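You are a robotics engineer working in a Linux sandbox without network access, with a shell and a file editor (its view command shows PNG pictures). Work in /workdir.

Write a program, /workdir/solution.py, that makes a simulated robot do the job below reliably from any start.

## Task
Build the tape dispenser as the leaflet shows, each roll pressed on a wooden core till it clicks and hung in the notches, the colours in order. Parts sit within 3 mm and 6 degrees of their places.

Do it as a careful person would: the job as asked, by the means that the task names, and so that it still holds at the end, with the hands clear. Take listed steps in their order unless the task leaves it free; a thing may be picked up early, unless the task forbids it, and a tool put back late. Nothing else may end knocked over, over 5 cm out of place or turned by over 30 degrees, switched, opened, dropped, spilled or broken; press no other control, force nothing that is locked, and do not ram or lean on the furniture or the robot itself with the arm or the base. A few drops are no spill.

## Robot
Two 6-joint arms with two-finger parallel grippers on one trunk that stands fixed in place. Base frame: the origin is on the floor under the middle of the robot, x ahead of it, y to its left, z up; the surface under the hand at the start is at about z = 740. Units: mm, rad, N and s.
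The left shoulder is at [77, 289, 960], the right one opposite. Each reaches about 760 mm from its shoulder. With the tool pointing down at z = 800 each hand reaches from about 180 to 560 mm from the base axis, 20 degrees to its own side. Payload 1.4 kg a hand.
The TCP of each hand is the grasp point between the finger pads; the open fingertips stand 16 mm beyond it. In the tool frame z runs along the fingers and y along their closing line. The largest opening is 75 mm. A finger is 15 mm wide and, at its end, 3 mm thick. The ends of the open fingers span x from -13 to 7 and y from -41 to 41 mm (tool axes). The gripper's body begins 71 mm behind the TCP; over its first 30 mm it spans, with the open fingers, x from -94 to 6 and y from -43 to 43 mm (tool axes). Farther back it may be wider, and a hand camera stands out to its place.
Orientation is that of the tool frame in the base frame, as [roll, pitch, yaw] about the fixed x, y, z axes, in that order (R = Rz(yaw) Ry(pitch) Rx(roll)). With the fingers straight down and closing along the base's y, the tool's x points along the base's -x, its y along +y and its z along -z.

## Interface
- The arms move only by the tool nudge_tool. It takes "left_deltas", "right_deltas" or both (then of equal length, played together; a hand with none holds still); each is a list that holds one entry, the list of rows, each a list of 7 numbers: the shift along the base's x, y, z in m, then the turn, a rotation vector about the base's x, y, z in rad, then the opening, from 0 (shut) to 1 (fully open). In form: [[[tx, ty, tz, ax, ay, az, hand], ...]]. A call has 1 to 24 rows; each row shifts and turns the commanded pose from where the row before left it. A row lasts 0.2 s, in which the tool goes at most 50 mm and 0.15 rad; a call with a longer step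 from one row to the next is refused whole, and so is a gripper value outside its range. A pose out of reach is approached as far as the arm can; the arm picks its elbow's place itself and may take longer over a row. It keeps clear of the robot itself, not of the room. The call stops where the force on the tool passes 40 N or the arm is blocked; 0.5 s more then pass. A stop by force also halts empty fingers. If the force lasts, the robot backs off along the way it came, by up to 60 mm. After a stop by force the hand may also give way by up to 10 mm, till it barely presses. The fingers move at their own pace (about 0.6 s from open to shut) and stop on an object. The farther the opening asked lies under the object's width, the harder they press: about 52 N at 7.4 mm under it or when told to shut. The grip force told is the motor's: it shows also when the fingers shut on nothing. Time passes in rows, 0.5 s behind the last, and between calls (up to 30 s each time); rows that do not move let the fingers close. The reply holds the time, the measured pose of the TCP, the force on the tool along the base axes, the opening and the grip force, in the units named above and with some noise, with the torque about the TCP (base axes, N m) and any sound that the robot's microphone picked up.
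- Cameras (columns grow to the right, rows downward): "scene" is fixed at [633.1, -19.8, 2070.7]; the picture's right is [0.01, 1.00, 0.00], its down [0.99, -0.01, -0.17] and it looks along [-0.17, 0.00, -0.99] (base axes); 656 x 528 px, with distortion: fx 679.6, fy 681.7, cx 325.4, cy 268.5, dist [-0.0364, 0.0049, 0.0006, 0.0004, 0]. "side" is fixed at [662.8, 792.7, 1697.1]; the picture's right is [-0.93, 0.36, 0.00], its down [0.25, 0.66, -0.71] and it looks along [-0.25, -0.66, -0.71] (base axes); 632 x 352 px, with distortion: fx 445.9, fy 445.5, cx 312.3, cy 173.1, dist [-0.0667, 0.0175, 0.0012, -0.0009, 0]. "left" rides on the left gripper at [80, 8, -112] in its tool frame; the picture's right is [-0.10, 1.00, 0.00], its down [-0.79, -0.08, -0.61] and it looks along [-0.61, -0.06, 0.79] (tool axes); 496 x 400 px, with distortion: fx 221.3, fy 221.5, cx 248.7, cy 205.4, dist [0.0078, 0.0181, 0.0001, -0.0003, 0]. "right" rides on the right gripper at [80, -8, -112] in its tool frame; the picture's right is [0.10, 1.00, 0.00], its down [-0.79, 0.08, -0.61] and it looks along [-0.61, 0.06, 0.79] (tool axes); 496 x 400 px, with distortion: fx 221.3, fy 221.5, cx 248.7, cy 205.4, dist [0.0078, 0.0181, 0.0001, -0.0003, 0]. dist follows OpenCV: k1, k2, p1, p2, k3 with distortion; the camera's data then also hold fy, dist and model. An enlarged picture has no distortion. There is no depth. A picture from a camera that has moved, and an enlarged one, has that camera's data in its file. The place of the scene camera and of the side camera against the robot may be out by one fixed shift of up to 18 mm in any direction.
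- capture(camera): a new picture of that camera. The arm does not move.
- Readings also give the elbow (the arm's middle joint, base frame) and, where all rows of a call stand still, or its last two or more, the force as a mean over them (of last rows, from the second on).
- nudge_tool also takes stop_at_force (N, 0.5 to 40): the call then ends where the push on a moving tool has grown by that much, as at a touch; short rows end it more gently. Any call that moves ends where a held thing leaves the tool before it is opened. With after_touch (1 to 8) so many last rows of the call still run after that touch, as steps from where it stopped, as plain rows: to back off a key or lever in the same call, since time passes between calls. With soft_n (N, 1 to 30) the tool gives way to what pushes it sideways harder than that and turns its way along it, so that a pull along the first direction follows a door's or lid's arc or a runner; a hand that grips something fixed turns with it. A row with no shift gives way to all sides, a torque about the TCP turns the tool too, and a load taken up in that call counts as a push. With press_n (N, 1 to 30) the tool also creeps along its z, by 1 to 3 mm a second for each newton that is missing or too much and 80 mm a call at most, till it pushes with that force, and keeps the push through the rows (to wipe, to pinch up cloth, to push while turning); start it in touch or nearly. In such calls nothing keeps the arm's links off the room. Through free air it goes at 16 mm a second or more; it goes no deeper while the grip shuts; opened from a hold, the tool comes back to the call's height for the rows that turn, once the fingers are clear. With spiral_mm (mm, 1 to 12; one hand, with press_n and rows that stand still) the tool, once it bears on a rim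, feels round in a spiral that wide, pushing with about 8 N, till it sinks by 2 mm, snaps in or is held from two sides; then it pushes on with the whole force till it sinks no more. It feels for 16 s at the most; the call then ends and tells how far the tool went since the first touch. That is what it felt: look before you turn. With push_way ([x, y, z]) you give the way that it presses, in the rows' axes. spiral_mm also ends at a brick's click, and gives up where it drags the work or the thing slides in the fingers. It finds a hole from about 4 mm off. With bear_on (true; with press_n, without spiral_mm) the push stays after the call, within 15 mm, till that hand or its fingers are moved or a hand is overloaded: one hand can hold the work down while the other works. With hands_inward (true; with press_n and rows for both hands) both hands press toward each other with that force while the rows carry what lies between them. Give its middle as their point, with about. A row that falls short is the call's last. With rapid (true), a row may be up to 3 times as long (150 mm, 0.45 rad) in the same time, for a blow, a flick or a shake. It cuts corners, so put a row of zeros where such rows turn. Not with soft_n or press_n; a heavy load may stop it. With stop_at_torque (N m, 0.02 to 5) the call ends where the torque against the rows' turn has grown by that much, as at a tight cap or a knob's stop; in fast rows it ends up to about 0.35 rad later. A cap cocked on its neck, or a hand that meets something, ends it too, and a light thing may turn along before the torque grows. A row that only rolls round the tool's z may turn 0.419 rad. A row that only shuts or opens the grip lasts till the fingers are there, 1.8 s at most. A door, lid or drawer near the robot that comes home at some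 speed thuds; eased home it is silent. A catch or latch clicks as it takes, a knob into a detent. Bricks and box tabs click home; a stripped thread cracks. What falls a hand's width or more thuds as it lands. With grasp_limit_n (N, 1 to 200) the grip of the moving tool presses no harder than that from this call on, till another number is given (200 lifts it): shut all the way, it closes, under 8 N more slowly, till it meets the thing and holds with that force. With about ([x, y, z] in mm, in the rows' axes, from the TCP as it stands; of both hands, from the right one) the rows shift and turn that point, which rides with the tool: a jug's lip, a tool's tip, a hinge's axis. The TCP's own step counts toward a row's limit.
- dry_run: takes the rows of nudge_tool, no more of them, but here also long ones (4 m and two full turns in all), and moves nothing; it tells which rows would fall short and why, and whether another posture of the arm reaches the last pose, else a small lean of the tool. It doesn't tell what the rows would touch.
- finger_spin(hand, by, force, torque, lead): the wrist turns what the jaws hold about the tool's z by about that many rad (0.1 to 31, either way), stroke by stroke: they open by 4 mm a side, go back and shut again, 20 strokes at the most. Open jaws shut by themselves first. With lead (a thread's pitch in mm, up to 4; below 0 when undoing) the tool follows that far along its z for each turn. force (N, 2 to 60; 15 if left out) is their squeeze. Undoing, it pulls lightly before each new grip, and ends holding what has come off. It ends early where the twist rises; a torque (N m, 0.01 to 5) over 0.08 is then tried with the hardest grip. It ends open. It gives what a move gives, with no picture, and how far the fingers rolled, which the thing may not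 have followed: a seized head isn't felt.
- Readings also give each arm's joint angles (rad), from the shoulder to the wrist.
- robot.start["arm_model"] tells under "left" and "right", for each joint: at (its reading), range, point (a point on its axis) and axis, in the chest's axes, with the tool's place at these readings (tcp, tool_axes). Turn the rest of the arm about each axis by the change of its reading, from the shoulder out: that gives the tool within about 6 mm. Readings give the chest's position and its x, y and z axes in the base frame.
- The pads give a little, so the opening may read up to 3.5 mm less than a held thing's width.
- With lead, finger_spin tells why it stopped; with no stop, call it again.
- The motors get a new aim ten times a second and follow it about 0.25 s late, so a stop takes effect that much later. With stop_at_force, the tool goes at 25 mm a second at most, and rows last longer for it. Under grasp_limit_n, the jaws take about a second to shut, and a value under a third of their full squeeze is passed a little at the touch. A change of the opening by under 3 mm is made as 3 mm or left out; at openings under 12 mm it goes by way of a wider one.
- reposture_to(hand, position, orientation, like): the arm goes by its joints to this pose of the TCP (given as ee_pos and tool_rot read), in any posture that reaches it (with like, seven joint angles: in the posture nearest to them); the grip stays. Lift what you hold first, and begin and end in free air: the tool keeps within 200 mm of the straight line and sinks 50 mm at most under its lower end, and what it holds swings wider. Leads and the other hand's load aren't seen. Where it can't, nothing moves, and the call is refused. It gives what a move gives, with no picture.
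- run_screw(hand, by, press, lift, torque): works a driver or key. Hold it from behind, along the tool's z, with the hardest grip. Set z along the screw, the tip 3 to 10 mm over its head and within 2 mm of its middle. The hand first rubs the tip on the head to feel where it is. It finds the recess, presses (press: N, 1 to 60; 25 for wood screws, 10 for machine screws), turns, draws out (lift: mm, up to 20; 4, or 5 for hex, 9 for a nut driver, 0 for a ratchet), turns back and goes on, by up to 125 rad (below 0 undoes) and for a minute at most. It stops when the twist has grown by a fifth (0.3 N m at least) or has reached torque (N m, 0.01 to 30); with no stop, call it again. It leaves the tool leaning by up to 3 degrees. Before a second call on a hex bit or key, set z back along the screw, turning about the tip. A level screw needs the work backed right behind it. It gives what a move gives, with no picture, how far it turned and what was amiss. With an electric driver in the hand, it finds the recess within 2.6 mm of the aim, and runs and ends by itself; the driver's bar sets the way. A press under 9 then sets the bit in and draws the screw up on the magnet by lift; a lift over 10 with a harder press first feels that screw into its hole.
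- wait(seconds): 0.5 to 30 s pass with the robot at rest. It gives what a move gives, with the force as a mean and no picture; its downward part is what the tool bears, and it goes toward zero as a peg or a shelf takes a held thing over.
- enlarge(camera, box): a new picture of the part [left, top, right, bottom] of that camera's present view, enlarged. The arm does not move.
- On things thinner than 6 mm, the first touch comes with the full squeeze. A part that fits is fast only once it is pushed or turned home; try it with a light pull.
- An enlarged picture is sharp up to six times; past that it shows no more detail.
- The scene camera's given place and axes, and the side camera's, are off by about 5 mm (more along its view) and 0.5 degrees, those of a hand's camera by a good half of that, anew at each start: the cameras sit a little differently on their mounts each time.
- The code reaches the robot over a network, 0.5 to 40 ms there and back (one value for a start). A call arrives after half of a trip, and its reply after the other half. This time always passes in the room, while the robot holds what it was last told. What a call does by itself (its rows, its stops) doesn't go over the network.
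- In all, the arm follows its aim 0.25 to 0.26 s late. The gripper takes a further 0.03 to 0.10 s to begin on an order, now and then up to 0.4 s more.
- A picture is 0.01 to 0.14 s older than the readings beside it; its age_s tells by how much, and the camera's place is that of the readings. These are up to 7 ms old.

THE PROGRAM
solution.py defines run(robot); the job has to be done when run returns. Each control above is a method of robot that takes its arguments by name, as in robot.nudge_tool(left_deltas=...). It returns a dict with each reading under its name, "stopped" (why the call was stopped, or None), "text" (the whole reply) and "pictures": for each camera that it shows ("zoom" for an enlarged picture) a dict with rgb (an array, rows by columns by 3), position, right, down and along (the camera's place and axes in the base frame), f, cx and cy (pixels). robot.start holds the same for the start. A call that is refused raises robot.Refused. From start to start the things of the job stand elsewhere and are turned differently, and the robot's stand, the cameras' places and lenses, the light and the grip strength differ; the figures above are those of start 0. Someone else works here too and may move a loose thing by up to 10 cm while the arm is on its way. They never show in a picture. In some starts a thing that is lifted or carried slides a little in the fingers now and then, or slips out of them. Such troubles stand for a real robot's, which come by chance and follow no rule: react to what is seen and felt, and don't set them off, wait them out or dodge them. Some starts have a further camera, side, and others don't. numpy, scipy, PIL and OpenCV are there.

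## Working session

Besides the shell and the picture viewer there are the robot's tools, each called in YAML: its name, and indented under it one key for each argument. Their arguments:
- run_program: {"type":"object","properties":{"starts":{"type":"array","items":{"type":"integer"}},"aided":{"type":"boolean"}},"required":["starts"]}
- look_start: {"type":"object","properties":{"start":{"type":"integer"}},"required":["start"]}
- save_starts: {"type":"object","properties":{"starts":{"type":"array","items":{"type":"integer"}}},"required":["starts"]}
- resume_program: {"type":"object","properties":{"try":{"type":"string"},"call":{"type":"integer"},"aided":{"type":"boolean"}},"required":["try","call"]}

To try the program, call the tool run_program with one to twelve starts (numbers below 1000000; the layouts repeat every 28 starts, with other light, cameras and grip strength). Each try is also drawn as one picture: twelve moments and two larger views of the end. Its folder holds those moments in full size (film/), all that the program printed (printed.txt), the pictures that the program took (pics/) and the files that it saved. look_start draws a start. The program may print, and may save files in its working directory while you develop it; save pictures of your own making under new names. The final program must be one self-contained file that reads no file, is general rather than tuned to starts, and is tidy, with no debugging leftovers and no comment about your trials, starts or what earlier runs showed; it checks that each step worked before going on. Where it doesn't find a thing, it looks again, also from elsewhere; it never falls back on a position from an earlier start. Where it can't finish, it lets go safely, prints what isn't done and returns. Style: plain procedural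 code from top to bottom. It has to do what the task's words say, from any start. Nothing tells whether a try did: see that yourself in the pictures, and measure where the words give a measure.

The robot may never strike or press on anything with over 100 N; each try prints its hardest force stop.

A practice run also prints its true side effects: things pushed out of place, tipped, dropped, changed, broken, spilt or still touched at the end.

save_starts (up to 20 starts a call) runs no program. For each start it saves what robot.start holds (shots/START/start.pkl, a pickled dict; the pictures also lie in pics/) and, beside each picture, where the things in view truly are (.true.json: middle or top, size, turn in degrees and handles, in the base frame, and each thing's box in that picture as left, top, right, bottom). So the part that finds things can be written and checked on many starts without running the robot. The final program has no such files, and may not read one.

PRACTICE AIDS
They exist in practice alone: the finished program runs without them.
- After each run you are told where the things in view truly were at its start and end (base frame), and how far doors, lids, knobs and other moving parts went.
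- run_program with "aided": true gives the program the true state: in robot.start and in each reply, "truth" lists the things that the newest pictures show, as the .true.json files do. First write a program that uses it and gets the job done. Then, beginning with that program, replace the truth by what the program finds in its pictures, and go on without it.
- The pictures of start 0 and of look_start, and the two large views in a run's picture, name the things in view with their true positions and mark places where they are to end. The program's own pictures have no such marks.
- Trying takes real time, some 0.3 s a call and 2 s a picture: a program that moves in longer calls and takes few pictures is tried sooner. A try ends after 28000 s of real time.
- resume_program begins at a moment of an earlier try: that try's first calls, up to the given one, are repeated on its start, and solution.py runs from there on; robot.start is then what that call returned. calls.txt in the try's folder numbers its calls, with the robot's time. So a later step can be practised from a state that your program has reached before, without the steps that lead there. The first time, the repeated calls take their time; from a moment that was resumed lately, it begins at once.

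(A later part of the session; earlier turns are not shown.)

View /workdir/tmp/a.png

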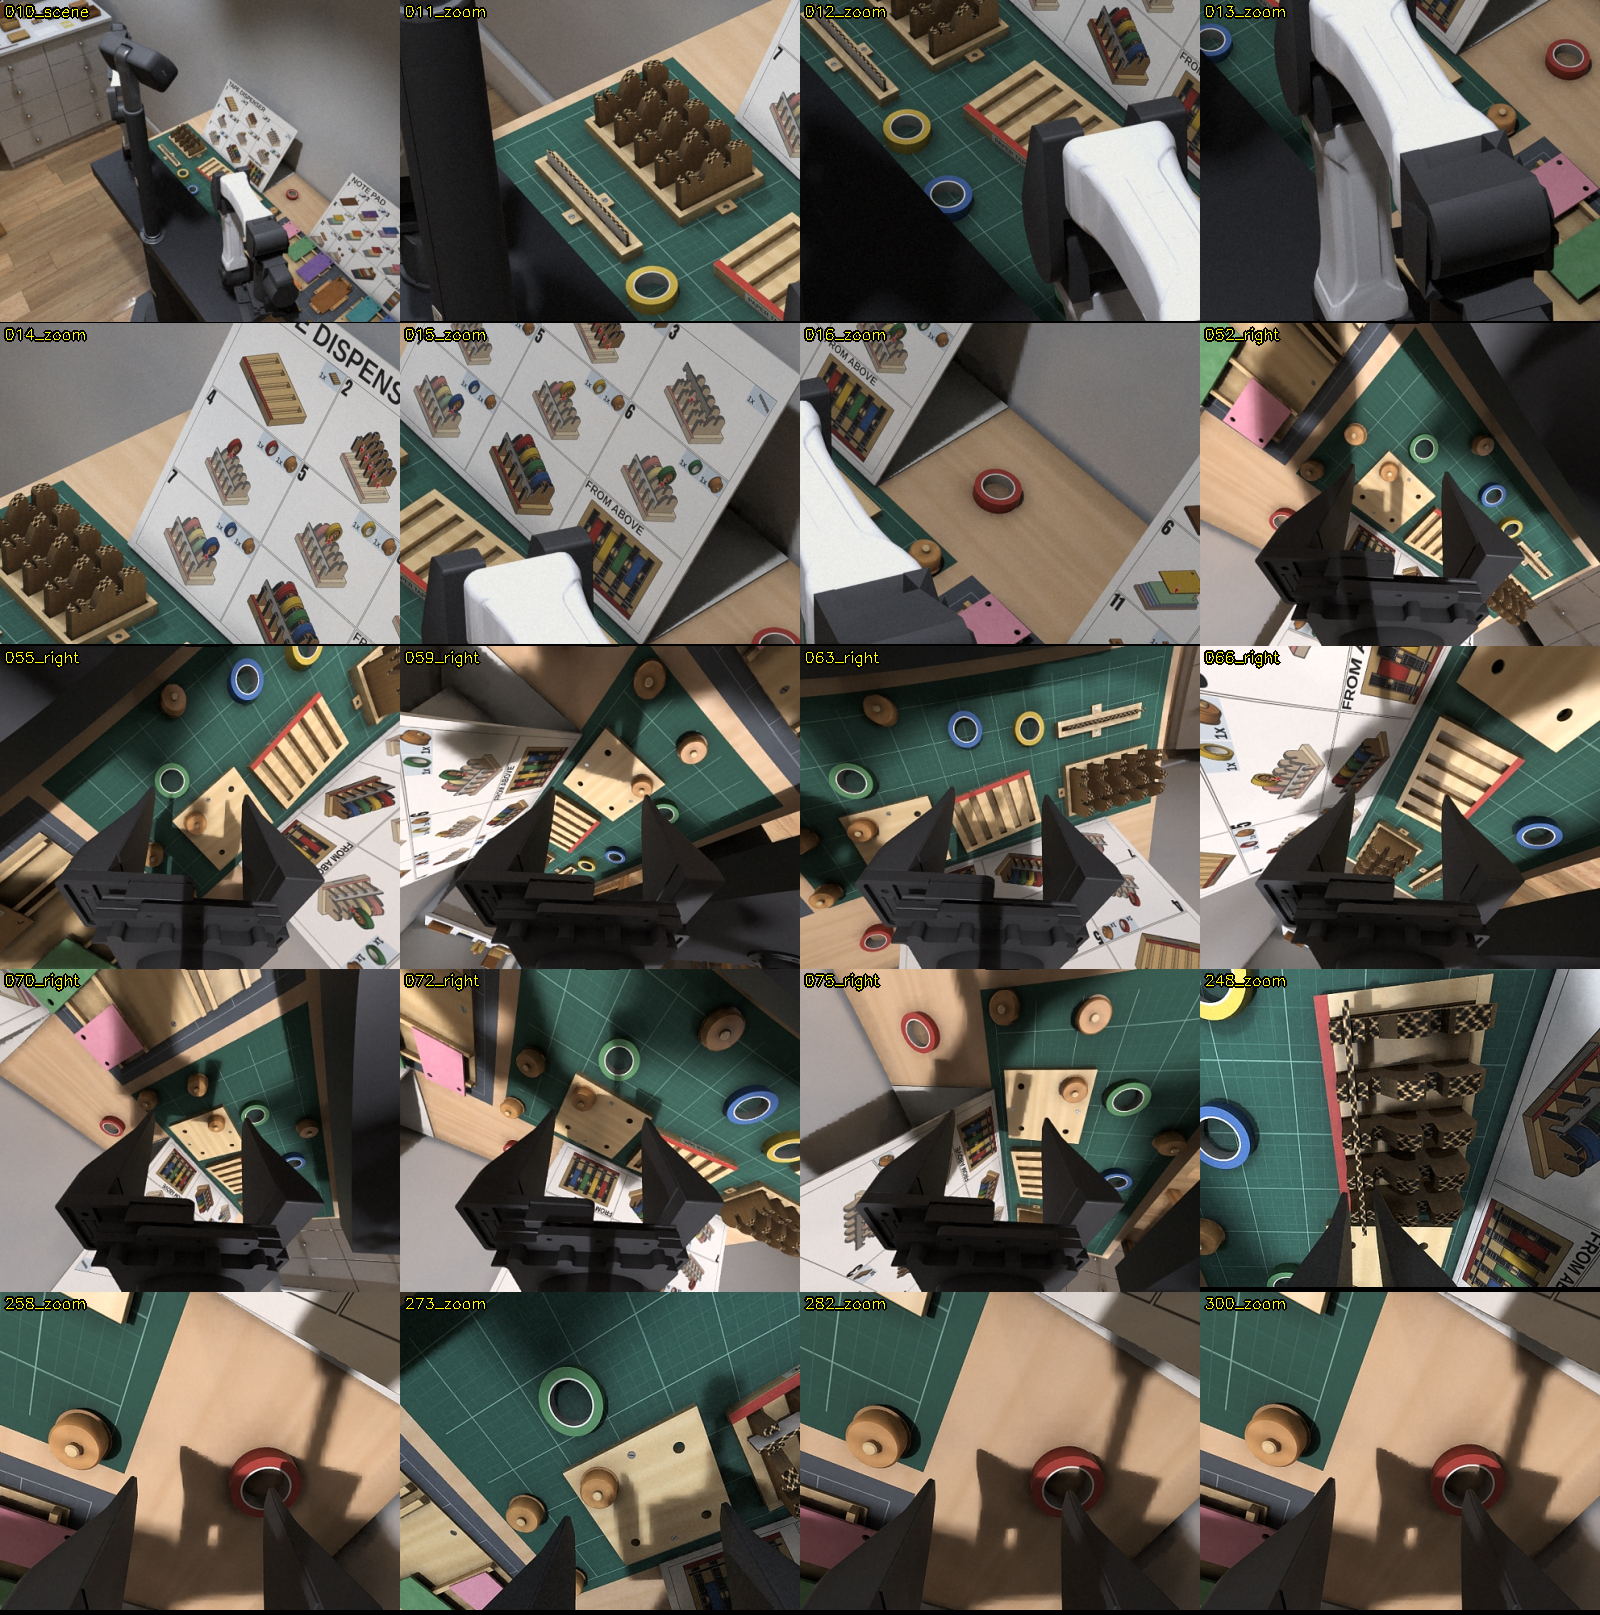

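```bash
cd /workdir && cat dev/hook.py && cat tmp/restore.py tmp/part.py
```

```text
# ---- development hooks (never in the final program)
import pickle, time, traceback, copy, functools
np.set_printoptions(precision=2,suppress=True,linewidth=200)
LOG=[]; NP=[0]; NC=[0]; RT=[0.0]; T0=time.time()
_out=open('debug.txt','w'); _print=print
def note(*a): _print(*a,file=_out,flush=True)
def print(*a): note('PRINT',*a); _print('[%d]'%NC[0],*a)
def _small(p): 
    q=copy.copy(p); q.rgb=cv2.imencode('.jpg',np.clip(p.rgb[...,::-1],0,255).astype('u1'),[1,95,cv2.IMWRITE_JPEG_SAMPLING_FACTOR,cv2.IMWRITE_JPEG_SAMPLING_FACTOR_444])[1]
    for k in list(vars(q)):
        if k not in('rgb','f','centre','size','told','pose','support','n'): delattr(q,k)
    return q
def _shape_name(s):
    for k,v in globals().items():
        if v is s: return k
    for k in('ROLLS','SPOOLS'):
        for c,v in globals()[k].items():
            if v is s: return '%s[%r]'%(k,c)
def _x(x): return '[%.1f %.1f %.1f | %.1f %.1f %.1f]'%(*x[:3],*np.degrees(x[3:]))
TRUTH=[None]; BENCH=[None]
def _mid(t): return apply(t.pose,t.shape.middle)
def _tl(tr): return tr['things'] if isinstance(tr,dict) else tr
def _true(t,tr=None):
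    tr=tr or TRUTH[0]
    if not tr or BENCH[0] is None: return None
    key=t.name.replace(' roll',' tape')
    c=[(np.linalg.norm(apply(inverse(BENCH[0]),q['centre'])-_mid(t)),k,q) for k,q in enumerate(_tl(tr)) if key in q['name']]
    return min(c)[2] if c else None
def _err(t,axes=None):
    q=_true(t)
    if not q: return ''
    e=_mid(t)-apply(inverse(BENCH[0]),np.array(q['centre'])+(0,0,.5*(t.name=='cheek')))
    return 'ERR %s tilt %s/%.1f'%(e if axes is None else e@axes,q.get('tilt'),np.degrees(np.arccos(min(abs(t.pose[2,2]),1))))
def _register():
    tr=job.robot.start.get('truth')
    if not tr: return
    r=[q for q in _tl(tr) if q['name']=='notched cheek']; yaw=np.radians(r[0]['yaw'])
    BENCH[0]=flat(0,0,yaw,740); BENCH[0][:2,3]=inverse(job.trunk.pose)[:2,3]+inverse(job.trunk.pose)[:2,:2]@(300,100)-rz(yaw)[:2,:2]@(300,100)
    for k in range(3):
        e=[np.array(q['centre'])-apply(BENCH[0],_mid(t)) for t in job.cheeks+job.rolls+job.cores+[job.base,job.rail] for q in [_true(t,tr)] if q]
        m=np.median(e,axis=0); e=np.array(e); ok=np.linalg.norm((e-m)[:,:2],axis=1)<2
        BENCH[0][:2,3]+=(e[ok].mean(0) if ok.any() else m)[:2]
    note('registered',np.abs(e[:,:2]).max(0))
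class _Robot:
    def __init__(s,r): s.r=r; s.start=r.start; s.Refused=r.Refused
    def __getattr__(s,k):
        def f(**a):
            NC[0]+=1; r=getattr(s.r,k)(**a); RT[0]=r.get('time_s',RT[0])
            if 'left_contact_force' in r: s.last=r
            if k in('capture','enlarge'): TRUTH[0]=r.get('truth')
            return r
        return f
_photograph=photograph
def photograph(camera,box=None):
    p=_photograph(camera,box); NP[0]+=1; p.n=NC[0]
    if camera not in('left','right'): LOG.append(dict(kind='scene',pic=_small(p),cam=camera))
    return p
_sight=sight
def sight(arm,*a,**k):
    before=tool_now(arm); p=_sight(arm,*a,**k); d=gap(tool_now(arm),before)
    note('    sight %d %s n=%d jump'%(p.n,arm.name,p.support),_x(d),'tcp',tool_now(arm)[:3,3].round(1),'w %.1f'%arm.width)
    LOG.append(dict(kind='sight',pic=_small(p),cam=arm.name,eye=arm.eye.copy(),width=arm.width,held=arm.held and arm.held.name,in_hand=arm.in_hand,
       things=[(t.name,_shape_name(t.shape),t.pose.copy()) for t in job.things],fits=[],truth=TRUTH[0],bench=BENCH[0]))
    p.entry=LOG[-1]
    return p
_fit=fit
def fit(thing,pictures,doubt,frame=None,blockers=None):
    f=_fit(thing,pictures,doubt,frame,blockers)
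    if len(pictures)==1 and hasattr(pictures[0],'entry'):
        note('      fit %s %.2f/%d'%(thing.name,f.score,f.seen),_x(f.x),'+-',f.doubt[:3].round(1),_err(new_thing(thing.name,thing.shape,f.pose),pictures[0].tool[:3,:3] if holder_of(thing) else None))
        pictures[0].entry['fits'].append(dict(name=thing.name,shape=_shape_name(thing.shape),first=thing.pose.copy(),pose=f.pose,camera=pictures[0].pose.copy(),doubt=doubt,frame=frame,score=f.score))
    return f
_send=send
def send(arm,aims):
    c=NC[0]
    try: st=_send(arm,aims)
    except Trouble:
        note('      send %d TROUBLE'%NC[0],'w %.1f'%arm.width,[l for l in arm.heard.split('\n') if 'stopped' in l or 'heard' in l],'tcp',tool_now(arm)[:3,3].round()); raise
    r=job.robot.last; aim=joints_for(arm.side,aims[-1])
    txt=[l for l in arm.heard.split('\n') if l.strip() and not l.startswith(('time_s','left_','right_','chest ','stops so far','left joints allow','right joints allow'))]
    F=np.array(r[arm.name+'_contact_force'])
    if aim is not None:
        lag=(aim-arm.motors)*1e3
        if VERBOSE or txt or st: note('      send %d %s lag'%(NC[0],arm.name[0]),lag.round().astype(int),'F',F.round().astype(int),'w %.1f'%arm.width,' | '.join(txt)[:150])
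    LOG.append(dict(kind='send',n=NC[0],arm=arm.name,aim=aim,motors=arm.motors.copy(),F=F,M=r[arm.name+'_wrist_torque'],stopped=st,text=arm.heard if txt or st else '',lag=arm.lag.copy()))
    return st
VERBOSE=False
def _traced(name,depth,after=None):
    g=globals()[name]
    def f(*a,**k):
        note('  '*depth+'%s %s  (call %d, t %.0f, real %.0f)'%(name,' '.join(str(getattr(x,'name',x)) for x in a if hasattr(x,'name') or isinstance(x,(str,float,int))),NC[0],RT[0],time.time()-T0))
        r=g(*a,**k)
        if after: note('  '*depth+' ->',after(r,*a))
        return r
    globals()[name]=f
for _n in('fit_part','press_roll','hang_roll','stand_core','search','place_base','put_down','look_again','drag','inspect','leave','search_near','find_fallen'):
    if _n in globals(): _traced(_n,0)
_traced('find_everything',0,lambda r,s:_register())
_ch=check_hold
def check_hold(arm,p,*a):
    r=_ch(arm,p,*a); note('      hold',_x(gap(arm.in_hand@arm.grip.tool,np.eye(4))),_err(arm.held,p.tool[:3,:3]),'SUSPECT'*int(r)); return r
_traced('pick',1,lambda r,th,arm,grip,spin:'tilt %d w %.1f in-hand %s'%(np.degrees(np.arccos(-tool_now(arm)[2,2])),arm.width,_x(gap(arm.in_hand@grip.tool,np.eye(4)))))
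_traced('hand_over',1,lambda r,g,goals:'w %.1f in-hand %s'%(partner(g).width,_x(gap(partner(g).in_hand@partner(g).grip.tool,np.eye(4)))))
_traced('line_up',1,lambda r,arm,goal,*a:_x(offset(arm,goal)))
_traced('bear_down',1,lambda r,arm,goal,*a:_x(offset(arm,goal))+' F %s'%np.round(job.robot.last[arm.name+'_contact_force']))
_traced('let_go',1); _traced('confirm',1)
_glide=glide
def glide(arm,goal,step=10.0):
    t=tool_now(arm); r=_glide(arm,goal,step); x=gap(tool_now(arm),goal); LOG.append(dict(kind='glide',miss=x,way=gap(goal,t),q=arm.motors.copy()))
    if np.linalg.norm(x[:3])>4: note('      glide %.0f q3 %.2f miss'%(np.linalg.norm(gap(goal,t)[:3]),arm.motors[2]),_x(x))
    return r
_leave=leave
def leave():
    _leave()
    if FINAL_LOOK:
        tiles=look_from_above(); LOG.append(dict(kind='final',things=[(t.name,_shape_name(t.shape),t.pose.copy()) for t in job.things]))
        note('final',' '.join('%s %.2f/%d'%(t.name[:5],f.score,f.seen) for t in others() if t.shape.grips for f in [_fit(t,tiles,play_of(t))]))
FINAL_LOOK=True
def dump(): pickle.dump(LOG,open('log.pkl','wb'))
_run=run
def run(robot):
    try: _run(_Robot(robot))
    except Exception: print(traceback.format_exc()[-(60 if 'given up' in traceback.format_exc() else 700):]); note(traceback.format_exc())
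    note('END call %d t %.0f real %.0f cpu %.0f'%(NC[0],RT[0],time.time()-T0,time.process_time())); dump()
exec(open('/workdir/tmp/lib.py').read())
def restore(L,n,s):
    "rebuild job state at sight n"
    e=entry(L,n); st=load_start(s%28); job.things=[]
    names=[x[0] for x in e['things']]; P={x[0]:x[2] for x in e['things']}
    job.trunk,job.mat=add_thing('trunk',TRUNK,P['trunk']),new_thing('mat',None,np.eye(4))
    job.arms=[new_arm(k,st) for k in('left','right')]
    for a in job.arms:
        a.motors=a.rest.copy(); a.shoulder=P['trunk']@shift(z=740)@a.shoulder
        a.eye=[x for x in L if x['kind']=='sight' and x['cam']==a.name][-1]['eye']
    add_room(); job.leaflet.pose=P['leaflet']; add_grips()
    for k,sh,p in e['things']:
        if sh and k not in('trunk','leaflet'): add_thing(k,eval(sh),p)
    by=lambda k:[t for t in job.things if k in t.name]
    job.jig,job.base,job.rail=by('jig')[0],by('base')[0],by('rail')[0]; job.cheeks,job.cores,job.rolls=by('cheek'),by('core'),by('roll')
    add_places(by('rack')[0],by('holder')[0])
    arm=[a for a in job.arms if a.name==e['cam']][0]
    arm.motors=links_for(arm,e['pic'].pose@inverse(e['eye']),-1)-arm.link_fit[:6]; arm.width=e['width']
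    if e['held']:
        tool=e['pic'].pose@inverse(e['eye'])
        arm.held=min(by(e['held']),key=lambda t:np.linalg.norm(t.pose[:3,3]-tool[:3,3])); arm.in_hand=e['in_hand']
        arm.grip=min(arm.held.shape.grips,key=lambda g:np.linalg.norm(gap(arm.in_hand@g.tool,np.eye(4))*(1,1,1,50,50,50)))
    return arm
import re,sys
def part(r,s,a,b,w=150,skip=None):
    L=open(f'/workdir/runs/{r}_start{s}/debug.txt').read().split('\n'); n=0
    for l in L:
        m=re.search(r'(?:call|sight|send) (\d+)',l)
        if m: n=int(m[1])
        if a<=n<=b and not(skip and re.search(skip,l)): print(l[:w])
if __name__=='__main__': part(sys.argv[1],sys.argv[2],int(sys.argv[3]),int(sys.argv[4]),skip=sys.argv[5] if len(sys.argv)>5 else None)
```

```bash
cd /workdir && cat src/b_camera.py
```

```text
# ---------------------------------------------------------------- pictures and the mat's grid

TABLE_HEIGHT = 740.0
MAT_LOW, MAT_HIGH = np.array([-15.0, -25.0]), np.array([655.0, 265.0])
AREA_LOW, AREA_HIGH = np.array([-60.0, -60.0]), np.array([720.0, 450.0])


def prepare(raw):
    """A picture without distortion; told is the camera's pose as the robot gives it."""
    rgb = raw['rgb']
    if 'dist' in raw:
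        lens = np.array([[raw['f'], 0, raw['cx']], [0, raw.get('fy', raw['f']), raw['cy']], [0, 0, 1]])
        ideal = np.array([[raw['f'], 0, raw['cx']], [0, raw['f'], raw['cy']], [0, 0, 1]])
        maps = cv2.initUndistortRectifyMap(lens, np.array(raw['dist'], float), None, ideal, rgb.shape[1::-1],
                                           cv2.CV_32F)
        rgb = cv2.remap(rgb, *maps, cv2.INTER_CUBIC, borderMode=cv2.BORDER_REPLICATE)
    axes = Rotation.from_matrix(np.array([raw['right'], raw['down'], raw['along']]).T).as_matrix()
    return SimpleNamespace(rgb=rgb.astype(np.float32), f=raw['f'], centre=np.array([raw['cx'], raw['cy']]) - 0.5,
                           size=np.array(rgb.shape[1::-1]), told=pose(axes, raw['position']), pose=None,
                           hand=[], chroma=None)


def photograph(camera, box=None):
    if box is None:
        return prepare(job.robot.capture(camera=camera)['pictures'][camera])
    return prepare(job.robot.enlarge(camera=camera, box=[int(edge) for edge in box])['pictures']['zoom'])


def project(picture, points):
    local = (np.asarray(points, float) - picture.pose[:3, 3]) @ picture.pose[:3, :3]
    return picture.f * local[..., :2] / np.maximum(local[..., 2:], 1e-3) + picture.centre


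def in_frame(picture, pixels, border=2):
    return np.all((pixels > border) & (pixels < picture.size - 1 - border), axis=-1)


def rays(picture, pixels):
    return np.concatenate([(pixels - picture.centre) / picture.f, np.ones(pixels.shape[:-1] + (1,))], axis=-1)


def sample(image, pixels):
    """The image's values at any array of pixel places."""
    places = np.clip(pixels, -1e4, 1e4).astype(np.float32).reshape(-1, 2)
    padded = np.concatenate([places, np.zeros((1024 - len(places) % 1024, 2), np.float32)]).reshape(-1, 1024, 2)
    values = cv2.remap(image, padded, None, cv2.INTER_LINEAR).reshape((-1,) + image.shape[2:])
    return values[:len(places)].reshape(pixels.shape[:-1] + image.shape[2:])


def plane_points(low, high, step, z=0.0):
    x, y = np.meshgrid(*(np.arange(*span) for span in zip(low, high, step * np.ones(2))))
    return np.stack([x, y, np.full(x.shape, z)], axis=-1)


def mat_mask(picture):
    red, green, blue = cv2.split(cv2.GaussianBlur(picture.rgb, (0, 0), 1.2) + 4)
    return ((green > 1.2 * red) & (blue > 0.72 * green) & (blue < 1.25 * green)).astype(np.float32)


def grid_lines(picture):
    """Points on the light lines of the mat: rays through each, along its line and beside it, and its strength."""
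    sigma = 1.1 if picture.f < 900 else 1.5
    light = np.log(picture.rgb.mean(2) + 12)
    x = np.arange(-7, 8)
    bell = np.exp(-x * x / 2 / sigma ** 2) / (sigma * np.sqrt(2 * np.pi))
    taps = [bell, bell * x / sigma ** 2, bell * (x * x - sigma ** 2) / sigma ** 4]
    gx, gy, xx, xy, yy = (cv2.sepFilter2D(light, cv2.CV_32F, taps[a], taps[b])
                          for a, b in ((1, 0), (0, 1), (2, 0), (1, 1), (0, 2)))
    root = np.hypot(xx - yy, 2 * xy)
    ridge = (root - xx - yy) / 2
    angle = 0.5 * np.arctan2(-2 * xy, yy - xx)
    off_line = (gx * np.cos(angle) + gy * np.sin(angle)) / np.maximum(ridge, 1e-6)
    found = (ridge > 0.004) & (np.abs(off_line) < 0.55) & (np.abs(root - ridge) < 0.45 * ridge)
    normals = np.c_[np.cos(angle[found]), np.sin(angle[found])]
    pixels = np.argwhere(found)[:, ::-1] + off_line[found][:, None] * normals
    mask, colour = mat_mask(picture), sample(picture.rgb, pixels)
    keep = (sample(mask, pixels + 3 * sigma * normals) > 0.9) & (sample(mask, pixels - 3 * sigma * normals) > 0.9)
    keep &= colour[:, 1] > 1.05 * colour[:, 0]
    pixels, normals, strength = pixels[keep], normals[keep], ridge[found][keep]
    return (rays(picture, np.stack([pixels, pixels + normals[:, ::-1] * (-1, 1), pixels + normals])),
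            strength / np.percentile(np.r_[strength, 0.02], 97))


def grid_guesses(lines, guess, spread):
    """Camera poses near guess under which the strong lines fall on a 50 mm grid."""
    strong = np.nonzero(lines[1] > 0.45)[0]
    strong = strong[::len(strong) // 250 + 1]
    first, second = lines[0][:2, strong] @ guess[:3, :3].T
    across = np.argmax(np.abs(np.cross(first, second)[:, :2]), axis=1)
    x = np.random.default_rng(0).multivariate_normal(np.zeros(6), spread, 4000)
    ways = (Rotation.from_rotvec(x[:, 3:]).as_matrix() @ first.T).astype(np.float32)
    reach = (guess[2, 3] + x[:, 2:3]).astype(np.float32) / np.maximum(-ways[:, 2], 0.05)
    score = 0
    for axis in (0, 1):
        phase = (ways[:, axis] * reach)[:, across == axis] * np.float32(2 * np.pi / 50)
        cosine, sine = np.cos(phase).sum(1), np.sin(phase).sum(1)
        score = score + np.hypot(cosine, sine) / max(len(strong), 1)
        x[:, axis] += (25 - np.arctan2(sine, cosine) * 25 / np.pi - guess[axis, 3] - x[:, axis]) % 50 - 25
    far = np.einsum('ij,jk,ik->i', x, np.linalg.inv(spread), x)
    return [twist(guess, x[i]) for i in np.argsort(0.004 * far - score)[:4]]


def grid_fit(lines, camera, spread):
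    """Refines a camera pose on the grid; also tells its doubt, how many strong lines' points fit, and their share."""
    local, strength = lines
    prior, index, strong = np.linalg.inv(spread), np.arange(len(strength)), strength > 0.45
    for pitch, width in ((50, 4), (50, 2.5), (50, 1.5), (50, 0.8), (10, 0.6), (10, 0.4), (10, 0.4)):
        ways = local @ camera[:3, :3].T
        hit, along, beside = ways * (camera[2, 3] / np.maximum(-ways[..., 2:], 0.05))
        axis = np.argmin(np.abs(along - hit)[:, :2], axis=1)
        scale = np.abs(beside - hit)[index, axis] + 1e-6
        usable = (np.abs(along - hit)[index, axis] < 0.3 * np.abs(along - hit)[index, 1 - axis]) & (scale < 2.5)
        error = (hit[index, axis] + camera[axis, 3] + pitch / 2) % pitch - pitch / 2
        slope = np.eye(3)[axis] - np.outer(hit[index, axis] / hit[:, 2], (0, 0, 1))
        J = np.c_[slope, np.cross(hit, slope)]
        weight = (usable & (strong | (pitch == 10))) * np.minimum(2 * strength, 1) ** 2
        weight /= (1 + (error / np.maximum(width, 0.5 * scale)) ** 2) ** 2 * (scale ** 2 + (width / 2) ** 2)
        H = J.T * weight @ J
        camera = twist(camera, -np.linalg.solve(H + prior, J.T @ (weight * error)))
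    fits = usable & strong & (np.abs((hit[index, axis] + camera[axis, 3] + 25) % 50 - 25) < np.maximum(scale, 0.5))
    return SimpleNamespace(camera=camera, doubt=np.linalg.inv(0.05 * H + 0.01 * prior), count=int(fits.sum()),
                           share=fits.sum() / max((usable & strong).sum(), 1))


def localise(picture, lines, guess, spread):
    """Sets the picture's pose from the grid and a guess with its spread. Returns what the grid alone says, or None."""
    picture.pose = guess
    if len(lines[1]) < 100:
        return None
    starts = [guess] + (grid_guesses(lines, guess, spread) if np.trace(spread[:3, :3]) > 9 else [])
    found = max((grid_fit(lines, start, spread) for start in starts), key=lambda found: found.count)
    x = gap(found.camera, guess)
    surprise = x @ np.linalg.solve(spread + found.doubt, x)
    if found.count < 60 or found.share < 0.8 or surprise > (400 if found.count > 400 and found.share > 0.93 else 50):
        return None
    spread = spread * max(surprise / 12, 1)
    picture.pose = twist(guess, spread @ np.linalg.solve(spread + found.doubt, x))
    return found


def find_mat(picture):
    """Sets the pose of a picture of the scene camera from the mat; green counts most just inside its outline."""
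    picture.pose = shift(z=-TABLE_HEIGHT) @ picture.told
    mask, step, best = mat_mask(picture), 4, (-np.inf, None)
    points = plane_points((-800, -800), (800, 800), step)
    size = ((MAT_HIGH - MAT_LOW) / step).round().astype(int)
    for yaw in np.radians(np.arange(-180, 0, 1.5)):
        frame = flat(400, 0, yaw)
        view = sample(mask, project(picture, apply(frame, points)))
        inner, whole, outer = (cv2.boxFilter(view, -1, tuple(size + more), normalize=False) for more in (-8, 0, 16))
        _, score, _, (column, row) = cv2.minMaxLoc(whole + 0.5 * (whole - inner) - (outer - whole))
        if score > best[0]:
            best = score, frame @ shift(*(points[row, column, :2] - (MAT_LOW + MAT_HIGH) / 2))
    if best[0] < 0.2 * size.prod():
        raise Trouble('the cutting mat is not in view')
    picture.pose = inverse(best[1]) @ picture.pose


def bench_frame(picture):
    """The frame of the mat in the base frame, by a picture of the scene camera."""
    middle = shift(*(MAT_LOW + MAT_HIGH) / 2)
    bench = picture.told @ inverse(picture.pose) @ middle
    return flat(*bench[:2, 3], yaw_of(bench), TABLE_HEIGHT) @ inverse(middle)


def scene_tiles():
    """Enlarged pictures of the whole work area by the scene camera."""
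    tiles, size = [], (AREA_HIGH - AREA_LOW) / (3, 2)
    for corner in plane_points(AREA_LOW, AREA_HIGH - 1, size).reshape(-1, 3):
        pixels = project(job.scene, corner + block((-15, size[0] + 15), (-15, size[1] + 15), (0, 30)))
        low, high = np.clip([pixels.min(0), pixels.max(0)], 0, job.scene.size)
        if np.all(high - low > 40):
            tiles.append(photograph('scene', np.r_[low, high]))
            tiles[-1].pose = job.scene.pose @ inverse(job.scene.told) @ tiles[-1].told
    return tiles


def refine_scene(tiles):
    """Sharpens the scene camera's pose on the grid in its enlarged pictures."""
    found = [grid_lines(tile) for tile in tiles]
    local = [lines[0] @ tile.told[:3, :3].T @ job.scene.told[:3, :3] for lines, tile in zip(found, tiles)]
    away = job.scene.pose[:3, 3] - (*(MAT_LOW + MAT_HIGH) / 2, 0)
    pivot = lever(away)
    pivot[:3, 2] = away / away[2]
    localise(job.scene, (np.concatenate(local, axis=1), np.concatenate([lines[1] for lines in found])),
             job.scene.pose, pivot @ np.diag([6, 6, 15, 0.008, 0.008, 0.015]) ** 2 @ pivot.T)
    for tile in tiles:
        tile.pose = job.scene.pose @ inverse(job.scene.told) @ tile.told
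```

```bash
cd /workdir && cat src/d_arm.py
```

```text
# ---------------------------------------------------------------- the arms: what is read, and what is true

JOINT_DOUBT = np.array([1.5, 1.2, 1.5, 2.0, 2.0, 2.0]) * 1e-3
# Per joint: offset of the reading, sag per N m, play under load, play against the last way of turning.
LINK_MEAN = np.r_[np.zeros(6), 0, 0.001, 0.001, 0.006, 0.002, 0, np.zeros(6), -0.003, np.full(5, -0.0007)]
LINK_DOUBT = np.r_[np.full(6, 0.04), 1e-6, 0.002, 0.002, np.full(3, 0.005), 1e-6, np.full(5, 0.002), np.full(6, 0.001)]
STAND_DOUBT, EYE_DOUBT = np.array([15, 15, 6, 0.015, 0.015, 0.02]), np.array([3, 3, 3, 0.005, 0.005, 0.005])
FRICTION = np.array([0.005, 0.014, 0.007, 0.006, 0.006, 0.006])
LAG_MEAN, LAG_DOUBT = np.r_[0, -0.004, np.zeros(4), FRICTION], np.diag(np.tile(FRICTION / 3, 2) ** 2)


def new_arm(name, start):
    """An arm as read at the start, with a first guess of where its shoulder and its camera sit."""
    side = 1.0 if name == 'left' else -1.0
    arm = SimpleNamespace(name=name, side=side, motors=None, slack=np.zeros(6), link_fit=LINK_MEAN.copy(),
                          drift=np.zeros(6), views=[], opening=FULL_OPENING, held=None, grip=None, in_hand=None,
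                          heard='', lag=LAG_MEAN, lag_doubt=LAG_DOUBT.copy(), aim=None, shunned=[],
                          eye_doubt=EYE_DOUBT, doubt=np.diag(np.r_[LINK_DOUBT, STAND_DOUBT, EYE_DOUBT] ** 2))
    read_arm(arm, start)
    arm.lens = prepare(start['pictures'][name])
    arm.shoulder = arm.first_shoulder = shift(60, 300 * side, 960 - TABLE_HEIGHT)
    arm.rest = resting_place(arm, start['pictures']['scene']['position'])
    arm.eye = arm.first_eye = inverse(chain(side, arm.motors)[0]) @ arm.lens.told
    return arm


def read_arm(arm, reply):
    """Takes the motors' angles from a reply, sharpened by the finer reading of the tool's place."""
    motors = np.array(reply[arm.name + '_joint angles'], float)[[0, 1, 3, 4, 5, 6]]
    tool, points, axes = chain(arm.side, motors)
    read = pose(Rotation.from_euler('xyz', reply[arm.name + '_tool_rot']).as_matrix(), reply[arm.name + '_ee_pos'])
    weights = np.array([0.01, 0.01, 0.01, 1, 1, 1])
    motors += np.linalg.lstsq(np.r_[jacobian(points, axes, tool[:3, 3]) * weights[:, None], np.eye(6)],
                              np.r_[gap(read, tool) * weights, np.zeros(6)], rcond=None)[0]
    if arm.motors is not None:
        arm.slack = np.clip(arm.slack + (motors - arm.motors) / 0.004, -1, 1)
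    arm.motors, arm.width = motors, reply[arm.name + '_grip_width']


def link_terms(arm, motors, slack):
    load = gravity_load(arm.side, motors)
    return np.array([np.ones(6), load, np.tanh(load / 0.05), slack])


def link_error(arm, terms):
    return (arm.link_fit.reshape(4, 6) * terms).sum(0)


def links_now(arm):
    """The true angles of the links."""
    return arm.motors + link_error(arm, link_terms(arm, arm.motors, arm.slack)) + arm.drift


def stand(arm):
    """The base frame, as far as this arm goes, in the frame of the mat."""
    return arm.shoulder @ shift(-60, -300 * arm.side, -960)


def arm_chain(arm, links):
    frame = stand(arm)
    tool, points, axes = chain(arm.side, links)
    return frame @ tool, apply(frame, points), axes @ frame[:3, :3].T


def tool_now(arm):
    return arm_chain(arm, links_now(arm))[0]


def leeway(arm, links):
    """How far the joints are from their stops, and the elbow from being straight."""
    motors = links - arm.link_fit[:6]
    return min((motors - JOINT_LOW).min(), (JOINT_HIGH - motors).min(), (min(links[2], motors[2]) - STRAIGHT) / 2)


def links_for(arm, tool, margin=0.01):
    """The links' angles for a true pose of the tool, or None where it is out of reach."""
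    links = joints_for(arm.side, inverse(stand(arm)) @ tool)
    return links if links is not None and leeway(arm, links) > margin else None


def camera_model(arm, motors, terms):
    """Where the hand's camera is expected, how that depends on the fitted figures, and the scatter left."""
    tool, points, axes = arm_chain(arm, motors + link_error(arm, terms))
    camera = tool @ arm.eye
    by_joint = jacobian(points, axes, camera[:3, 3])
    J = np.hstack([np.tile(by_joint, 4) * terms.ravel(), lever(camera[:3, 3] - arm.shoulder[:3, 3]),
                   np.kron(np.eye(2), tool[:3, :3]) @ lever(arm.eye[:3, 3])])
    return camera, J, by_joint * JOINT_DOUBT ** 2 @ by_joint.T + np.diag([0.3] * 3 + [0.001] * 3) ** 2


def calibrate(arm):
    """Fits the joints' errors and the places of shoulder and camera to all views of the grid so far."""
    prior = np.r_[LINK_DOUBT, STAND_DOUBT, arm.eye_doubt] ** -2.0
    for round_number in range(4 if len(arm.views) < 12 else 1):
        off = np.r_[arm.link_fit - LINK_MEAN, gap(arm.shoulder, arm.first_shoulder),
                    gap(arm.eye @ inverse(arm.first_eye), np.eye(4))]
        H, pull = np.diag(prior), -prior * off
        for view in arm.views:
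            camera, J, scatter = camera_model(arm, view.motors, view.terms)
            error, weight = gap(view.camera, camera), np.linalg.inv(scatter + view.doubt)
            if round_number > 1 or len(arm.views) >= 12:
                weight /= 1 + error @ weight @ error / 40
            H, pull = H + J.T @ weight @ J, pull + J.T @ weight @ error
        arm.doubt = np.linalg.inv(H)
        step = arm.doubt @ pull
        arm.link_fit = arm.link_fit + step[:24]
        arm.shoulder, arm.eye = twist(arm.shoulder, step[24:30]), twist(np.eye(4), step[30:]) @ arm.eye


def sight(arm, points=None):
    """A picture of the hand's camera, enlarged around the points; the grid in it corrects the arm's pose."""
    terms = link_terms(arm, arm.motors, arm.slack)
    guess, J, scatter = camera_model(arm, arm.motors, terms)
    box, arm.lens.pose = None, guess
    if points is not None:
        pixels = np.clip(project(arm.lens, points), 0, arm.lens.size)
        half = np.clip(np.max(np.ptp(pixels, axis=0) / arm.lens.size) / 2 + 0.06, 0.3, 0.5) * arm.lens.size
        middle = np.clip((pixels.min(0) + pixels.max(0)) / 2, half, arm.lens.size - half)
        box = np.r_[middle - half, middle + half]
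    picture = photograph(arm.name, box)
    picture.hand = hand_solids(guess @ inverse(arm.eye), arm.width)
    grid = localise(picture, grid_lines(picture), guess, J @ arm.doubt @ J.T + scatter)
    picture.support = grid.count if grid else 0
    if picture.support > 300:
        arm.views = [view for view in arm.views if np.abs(view.motors - arm.motors).max() > 0.1
                     or view.terms[3, 0] * terms[3, 0] < 0][-50:]
        arm.views.append(SimpleNamespace(motors=arm.motors, terms=terms, camera=grid.camera, doubt=grid.doubt))
        calibrate(arm)
    if not picture.support:
        picture.pose = tool_now(arm) @ arm.eye
    take_bearing(arm, picture)
    return picture


def take_bearing(arm, picture):
    """Puts the arm, and what it holds, where its camera is in a picture just taken."""
    picture.tool, arm.drift = picture.pose @ inverse(arm.eye), np.zeros(6)
    tool, joints, axes = arm_chain(arm, links_now(arm))
    weights = np.array([1, 1, 1, 200, 200, 200])
    by_joint, error = jacobian(joints, axes, tool[:3, 3]) * weights[:, None], gap(picture.tool, tool) * weights
    arm.drift = np.linalg.solve(by_joint.T @ by_joint + 100 * np.eye(6), by_joint.T @ error)
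    picture.hand = hand_solids(picture.tool, arm.width) + arm_solids(partner(arm))
    if arm.held:
        arm.held.pose = picture.tool @ arm.in_hand


def partner(arm):
    return job.arms[arm is job.arms[0]]


# ---------------------------------------------------------------- moving

STILL = np.array([0.5, 0.6, 0.8, 1.3, 1.8, 3.0]) * 1e-3
STIFFNESS = np.array([80.0, 80.0, 80.0, 40.0, 10.0, 10.0])
LAG_SCATTER, AIM_SCATTER = np.array([1.5, 1.5, 2.0, 2.0, 2.0, 2.0]) * 1e-3, np.array([0.5] * 3 + [0.002] * 3)


def reset_aim(arm):
    """Tells the arm to stay where it is, so that the commanded pose, on which all rows build, is known."""
    arm.aim = chain(arm.side, arm.motors)[0]
    try:
        read_arm(arm, job.robot.reposture_to(hand=arm.name, position=arm.aim[:3, 3].tolist(),
                                             orientation=Rotation.from_matrix(arm.aim[:3, :3]).as_euler('xyz').tolist(),
                                             like=np.insert(arm.motors, 2, 0).tolist()))
    except job.robot.Refused:
        arm.lag_doubt[:6, :6] += np.diag(FRICTION ** 2)


def check_grip(arm):
    """Tells by the fingers' opening whether the held thing is there."""
    if abs(arm.width - arm.grip.width + 1) > 1.2 + 0.06 * arm.grip.width:
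        thing, arm.held = arm.held, None
        thing.lost = thing.fallen = True
        raise Trouble(f'the {thing.name} is not in the {arm.name} hand')


def send(arm, aims):
    """Plays commanded poses as rows. Returns why the robot stopped, or None."""
    rows, last = [], arm.aim
    for aim in aims:
        for step in between(last, aim, 48, 0.14):
            x = gap(step, last)
            rows.append([*(x[:3] / 1000).tolist(), *x[3:].tolist(), float(arm.opening / FULL_OPENING)])
            last = step
    arm.heard, stopped = '', None
    for first in range(0, len(rows), 24):
        if not stopped:
            try:
                reply = job.robot.nudge_tool(**{arm.name + '_deltas': [rows[first:first + 24]]})
            except job.robot.Refused as refusal:
                reset_aim(arm)
                raise Trouble(f'a move of the {arm.name} arm is refused') from refusal
            read_arm(arm, reply)
            arm.heard, stopped = arm.heard + reply['text'], reply['stopped'] or 'out of reach' in reply['text']
    arm.aim = last
    if stopped:
        reset_aim(arm)
    if arm.held:
        arm.held.pose = tool_now(arm) @ arm.in_hand
        check_grip(arm)
    return stopped


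def learn_lag(arm, missed, moving, travelled):
    """Updates each joint's offset and friction by how far it stopped from where it should."""
    tool, points, axes = chain(arm.side, arm.motors)
    by_aim = np.linalg.pinv(jacobian(points, axes, tool[:3, 3]) / AIM_SCATTER[:, None])
    moved, doubt = moving != 0, arm.lag_doubt + np.diag(np.tile(0.03 * FRICTION ** 2, 2)) * (travelled + 0.03)
    rows = np.c_[np.eye(6), np.diag(moving)][moved]
    scatter = (by_aim @ by_aim.T + np.diag(LAG_SCATTER ** 2))[moved][:, moved]
    weight = np.linalg.inv(rows @ doubt @ rows.T + scatter)
    gain = doubt @ rows.T @ weight / (1 + missed[moved] @ weight @ missed[moved] / 40)
    arm.lag, arm.lag_doubt = arm.lag + gain @ missed[moved], doubt - gain @ rows @ doubt
    arm.lag[6:] = np.clip(arm.lag[6:], 0.3 * FRICTION, 2.5 * FRICTION)


def follow(arm, path, learn=True, push=0.0):
    """Leads the links along a list of angles, commanding each motor ahead by its friction and its play.

    push is the torque that each joint is to give besides.
    """
    links, motors, slack, moving, aims = links_now(arm), arm.motors, arm.slack, np.zeros(6), []
    first = links
    for goal, torque in zip(path, push * np.ones((len(path), 6))):
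        way = np.sign(goal - links) * (np.abs(goal - links) > STILL)
        links, slack, moving = np.where(way, goal, links), np.where(way, way, slack), np.where(way, way, moving)
        wanted = links - arm.drift - link_error(arm, link_terms(arm, links - arm.link_fit[:6], slack))
        motors = np.where(moving, wanted, motors)
        aims.append(np.clip(motors + arm.lag[:6] + moving * arm.lag[6:] + torque / STIFFNESS, JOINT_LOW, JOINT_HIGH))
        aims[-1][2] = max(aims[-1][2], STRAIGHT - 0.05)
    stopped = send(arm, [chain(arm.side, aim)[0] for aim in aims])
    if learn and not stopped and moving.any():
        learn_lag(arm, motors - arm.motors, moving, min(np.linalg.norm((links - first)[1:]), 1.0))
    return stopped


def straight_path(arm, goal, step):
    """Link angles along a straight line to a true pose of the tool; the last 4 mm go slowly."""
    start = tool_now(arm)
    x = gap(goal, start)
    length = max(np.linalg.norm(x[:3]), 150 * np.linalg.norm(x[3:]), 1e-6)
    left = [length - way for way in np.arange(step, length - 4, step)]
    left += [min(length, 4) * share for share in (0.9, 0.5, 0.2, 0)]
    path = [links_for(arm, twist(start, x * (1 - rest / length)), -0.03) for rest in left]
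    if any(links is None for links in path):
        raise Trouble(f'the {arm.name} hand cannot reach its goal')
    return path


def glide(arm, goal, step=10.0):
    """Moves the tool along a straight line to a true pose. After a wide miss the joints' lag is learnt afresh."""
    lag = arm.lag
    follow(arm, straight_path(arm, goal, step))
    if np.linalg.norm(gap(tool_now(arm), goal)[:3]) > 7:
        arm.lag, arm.lag_doubt = (lag + LAG_MEAN) / 2, LAG_DOUBT.copy()
        reset_aim(arm)


def settle(arm, goal, point, tolerance):
    """Nudges the tool till a point of it is read near its place; the tolerance (goal's axes) widens as it goes."""
    for widening in np.linspace(1, 3, 9):
        x = gap(inverse(goal) @ tool_now(arm) @ shift(*point), shift(*point))
        if np.linalg.norm(x[:3] / tolerance) < widening and np.linalg.norm(x[3:]) < 0.015 * widening:
            break
        glide(arm, goal)


def set_opening(arm, opening):
    """Moves the fingers, with the motors of the arm relieved."""
    arm.opening = float(np.clip(opening, 0, FULL_OPENING))
    if send(arm, [chain(arm.side, arm.motors + arm.lag[:6])[0]] * 2):
        send(arm, [arm.aim] * 2)


# ---------------------------------------------------------------- keeping clear

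def hand_balls(opening):
    fingers = FINGER_BALLS + (0, opening / 2, 0, 0)
    return np.r_[fingers, fingers * (1, -1, 1, 1), BODY_BALLS]


def limb_solid(start, end, hinge, shape=LIMB):
    along = (end - start) / np.linalg.norm(end - start)
    return new_thing('arm', shape, pose(np.c_[hinge, np.cross(along, hinge), along], start))


def arm_solids(arm, links=None):
    """The hand and the arm as things to keep clear of."""
    tool, joints, axes = arm_chain(arm, links_now(arm) if links is None else links)
    solids = hand_solids(tool, arm.width) + [new_thing('camera', EYE_MOUNT, tool)]
    solids.append(limb_solid(joints[4], joints[4] + arm.side * axes[4], axes[1], WRIST))
    return solids + [limb_solid(start, end, axes[1]) for start, end in (joints[1:3], joints[2:4])]


def room_for(points, radii, things):
    """The least gap between balls and the things, or the table."""
    least, middle = (points[:, 2] - radii).min(), points.mean(0)
    reach = (np.linalg.norm(points - middle, axis=1) + radii).max()
    for thing in things:
        centre = apply(thing.pose, thing.shape.middle)
        if np.linalg.norm(centre - middle) < reach + thing.shape.radius + 30:
            near = np.linalg.norm(points - centre, axis=1) - radii < thing.shape.radius + min(least, 60)
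            if near.any():
                least = min(least, (distance(thing, points[near]) - radii[near]).min())
    return least


def clearance(arm, links, opening, things, load=None, floor=0.0):
    """The least gap between hand or arm and the things; load is points carried, in the tool's frame."""
    tool, joints, axes = arm_chain(arm, links)
    balls = hand_balls(opening)
    if load is not None:
        balls = np.r_[balls, np.c_[load, np.full(len(load), 2.0)]]
    points = apply(tool, balls[:, :3])
    limb = np.r_[np.linspace(joints[2], joints[3], 6), joints[4] + np.outer((0, 62), arm.side * axes[4])]
    as_read, joints, axes = chain(arm.side, links - arm.link_fit[:6])
    body = [new_thing('trunk', TRUNK, np.eye(4)), limb_solid(joints[1], joints[2], axes[1])]
    return min(room_for(points, balls[:, 3], things), room_for(limb, np.full(len(limb), 48.0), things),
               (points[:, 2] - balls[:, 3]).min() - floor, room_for(apply(as_read, balls[:, :3]), balls[:, 3], body))


def strides(first, last):
    """How many rows an arm takes between two sets of angles."""
    return np.max(np.abs(last - first) * (18, 18, 16, 12, 11, 9))


def sweep(first, last):
    count = int(strides(first, last)) + 1
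    return [first + (last - first) * k / count for k in range(1, count + 1)]


def raised(arm, links, lift):
    """The same pose of the tool, higher up, and as much nearer or farther as the arm needs."""
    tool = arm_chain(arm, links)[0]
    outward = tool[:2, 3] - arm.shoulder[:2, 3]
    for back in (0, 20, 40, -30, 70, -60, 100):
        higher = links_for(arm, shift(*(-back * outward / np.linalg.norm(outward)), lift) @ tool)
        if higher is not None:
            return higher
    return links


def detour(start, goal, free):
    """Stops on a way between two sets of angles, found by growing random trees from both ends; or None."""
    rng, trees = np.random.default_rng(0), ([[start]], [[goal]])
    for side in (0, 1) * 1500:
        way = trees[side][rng.integers(len(trees[side]))]
        way = way + [np.clip(way[-1] + rng.normal(0, rng.uniform(0.05, 0.4), 6), JOINT_LOW + 0.15, JOINT_HIGH - 0.15)]
        if way[-1][2] > STRAIGHT + 0.1 and free(*way[-2:]):
            trees[side].append(way)
            rest = min(trees[1 - side], key=lambda other: strides(other[-1], way[-1]))
            if free(way[-1], rest[-1]):
                stops = rest + way[::-1] if side else way + rest[::-1]
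                for index in range(len(stops) - 2, 0, -1):
                    if free(stops[index - 1], stops[index + 1]):
                        del stops[index]
                return stops
    return None


def route(arm, goal):
    """Stops, as link angles, on a way to goal above all loose things; or None."""
    start, things = links_now(arm), others(arm.held) + arm_solids(partner(arm))
    load = apply(arm.in_hand, arm.held.shape.skin) if arm.held else None
    opening = max(arm.width, arm.opening)
    ends = [(end, clearance(arm, end, opening, things, load, 35) - 2) for end in (start, goal)]

    def free(first, last, widening=3.0):
        return all(clearance(arm, links, opening, things, load, 35)
                   > min(14, *(room + widening * strides(links, end) for end, room in ends))
                   for links in sweep(first, last))

    high = np.array([0, -0.1, 1.65, 1.45, np.pi / 2, 0])
    vias = [[]] + [[raised(arm, start, a), raised(arm, goal, b)]
                   for a, b in ((30, 30), (60, 0), (0, 60), (70, 70), (130, 50), (50, 130), (140, 140))]
    vias += [[raised(arm, start, lift), high + start * (1, 0, 0, 0, 0, 0), high + goal * (1, 0, 0, 0, 0, 0),
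              raised(arm, goal, lift)] for lift in (40, 100)]
    for via in vias:
        if all(map(free, [start, *via], [*via, goal])):
            return [start, *via, goal]
    return detour(start, goal, free) or detour(start, goal, lambda first, last: free(first, last, 0.7))


def travel(arm, goal):
    """Takes the arm through free air to the given link angles; if it meets something, they are shunned from then on."""
    for _ in range(3):
        stops, path = None if goal is None else route(arm, goal), []
        if stops is None:
            raise Trouble(f'the {arm.name} arm finds no free way')
        arm.drift = np.zeros(6)
        for first, last in zip(stops, stops[1:]):
            leg = sweep(first, last)
            step = (last - first) / len(leg)
            path += [first + 0.35 * step, *leg[:-1], last - 0.3 * step, last - 0.08 * step]
        if not follow(arm, path + [goal]):
            x = gap(tool_now(arm), arm_chain(arm, goal)[0])
            if np.linalg.norm(x[:3]) < 15 and np.linalg.norm(x[3:]) < 0.07:
                return
            reset_aim(arm)
        elif 'stopped in row' in arm.heard:
            arm.shunned.append(goal)
            break
    raise Trouble(f'the {arm.name} arm is held up on its way')


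def resting_place(arm, eye):
    """The angles with which the arm, folded away to its own side, hides least of the bench from that eye."""
    spots = apply(stand(arm), plane_points((200, -400), (700, 300), 40, TABLE_HEIGHT).reshape(-1, 3))
    postures = [np.array([-swing, -0.3, 1.6, 1.45, np.pi / 2, 0.0]) for swing in (1.0, 1.3, 1.6, 0.6, 2.0)]
    hidden = [np.any([hides(solid, spots, apply(stand(arm), eye)) for solid in arm_solids(arm, links)], axis=0).mean()
              for links in postures]
    return postures[int(np.argmin(hidden + 0.01 * np.arange(len(postures))))]


def park(arm):
    """Takes the arm out of the other's way and the scene camera's view."""
    if np.abs(arm.motors - arm.rest).max() > 0.1:
        travel(arm, arm.rest + arm.link_fit[:6])


def mat_agreement(picture, slip):
    """How much of a picture shows the mat where it should, were its camera shifted by slip."""
    moved = SimpleNamespace(**{**vars(picture), 'pose': slip @ picture.pose, 'hand': []})
    pixels = plane_points((8, 8), picture.size - 8, 8)[..., :2].reshape(-1, 2)
    ways = rays(picture, pixels) @ picture.pose[:3, :3].T
    spots = moved.pose[:3, 3] + ways * (picture.pose[2, 3] / np.maximum(-ways[:, 2:], 0.05))
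    expected = np.all((spots[:, :2] > MAT_LOW) & (spots[:, :2] < MAT_HIGH), axis=1)
    expected[expected] = in_view(moved, spots[expected], others())
    return expected @ (2 * sample(mat_mask(picture), pixels) - 1)


def count_squares(arm, pictures):
    """The grid repeats itself; the outline of the mat tells whether the arm's views are a square out."""
    def merit(slip):
        return sum(mat_agreement(picture, slip) for picture in pictures[:5]) - 20 * slip[:2, 3].any()

    slip = max((shift(x, y) for x in (0, -50, 50) for y in (0, -50, 50)), key=merit)
    if slip[:2, 3].any():
        for view in arm.views:
            view.camera = slip @ view.camera
        for picture in pictures:
            for placed in [picture] + picture.hand[:3]:
                placed.pose = slip @ placed.pose
        calibrate(arm)
        arm.drift = np.zeros(6)


def gauge_fingers(arm, pictures):
    """Fixes the camera's place in the hand by where its pictures show the open fingers."""
    views = [SimpleNamespace(**{**vars(picture), 'pose': arm.first_eye, 'hand': []}) for picture in pictures]
    found = fit(new_thing('jaws', JAWS, np.eye(4)), views, EYE_DOUBT * (1.3, 1.3, 1.5, 1, 1, 1), blockers=[])
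    if found.score > 0.55:
        arm.first_eye, arm.eye_doubt = inverse(found.pose) @ arm.first_eye, found.doubt * (0.3, 0.3, 0.3, 1, 1, 1)
        calibrate(arm)
        arm.drift = np.zeros(6)


def survey(arm):
    """Looks at the grid from varied postures till the arm is calibrated. Returns the pictures."""
    rng, postures, pictures = np.random.default_rng(1), [], []
    for _ in range(3000):
        place = rng.uniform((0, -20, 120), (640, 170, 180))
        outward = np.arctan2(*(place - arm.shoulder[:3, 3])[1::-1])
        lean = pointing(outward + rng.uniform(-1.6, 1.6), rng.uniform(-0.5, 0.3)) @ rx(rng.uniform(-0.35, 0.35))
        camera, links = pose(lean, place) @ arm.eye, links_for(arm, pose(lean, place), 0.12)
        centre = camera[:2, 3] - camera[:2, 2] * camera[2, 3] / camera[2, 2]
        if links is not None and np.all((centre > MAT_LOW + 70) & (centre < MAT_HIGH - 70)) \
                and clearance(arm, links, FULL_OPENING, others()) > 50:
            postures.append(links)
        if len(postures) == 60:
            break
    visited = []
    park(partner(arm))
    while postures and len(arm.views) < 8 and len(visited) < 14:
        novelty = [min((np.linalg.norm(links - old) for old in visited), default=-np.linalg.norm(links[4:] - (1.57, 0)))
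                   for links in postures]
        visited.append(postures.pop(int(np.argmax(novelty))))
        travel(arm, visited[-1])
        pictures += [picture for picture in [sight(arm)] if picture.support]
        count_squares(arm, pictures)
    if len(arm.views) < 4:
        raise Trouble(f'the {arm.name} hand does not find the grid')
    gauge_fingers(arm, pictures)
    return pictures
```

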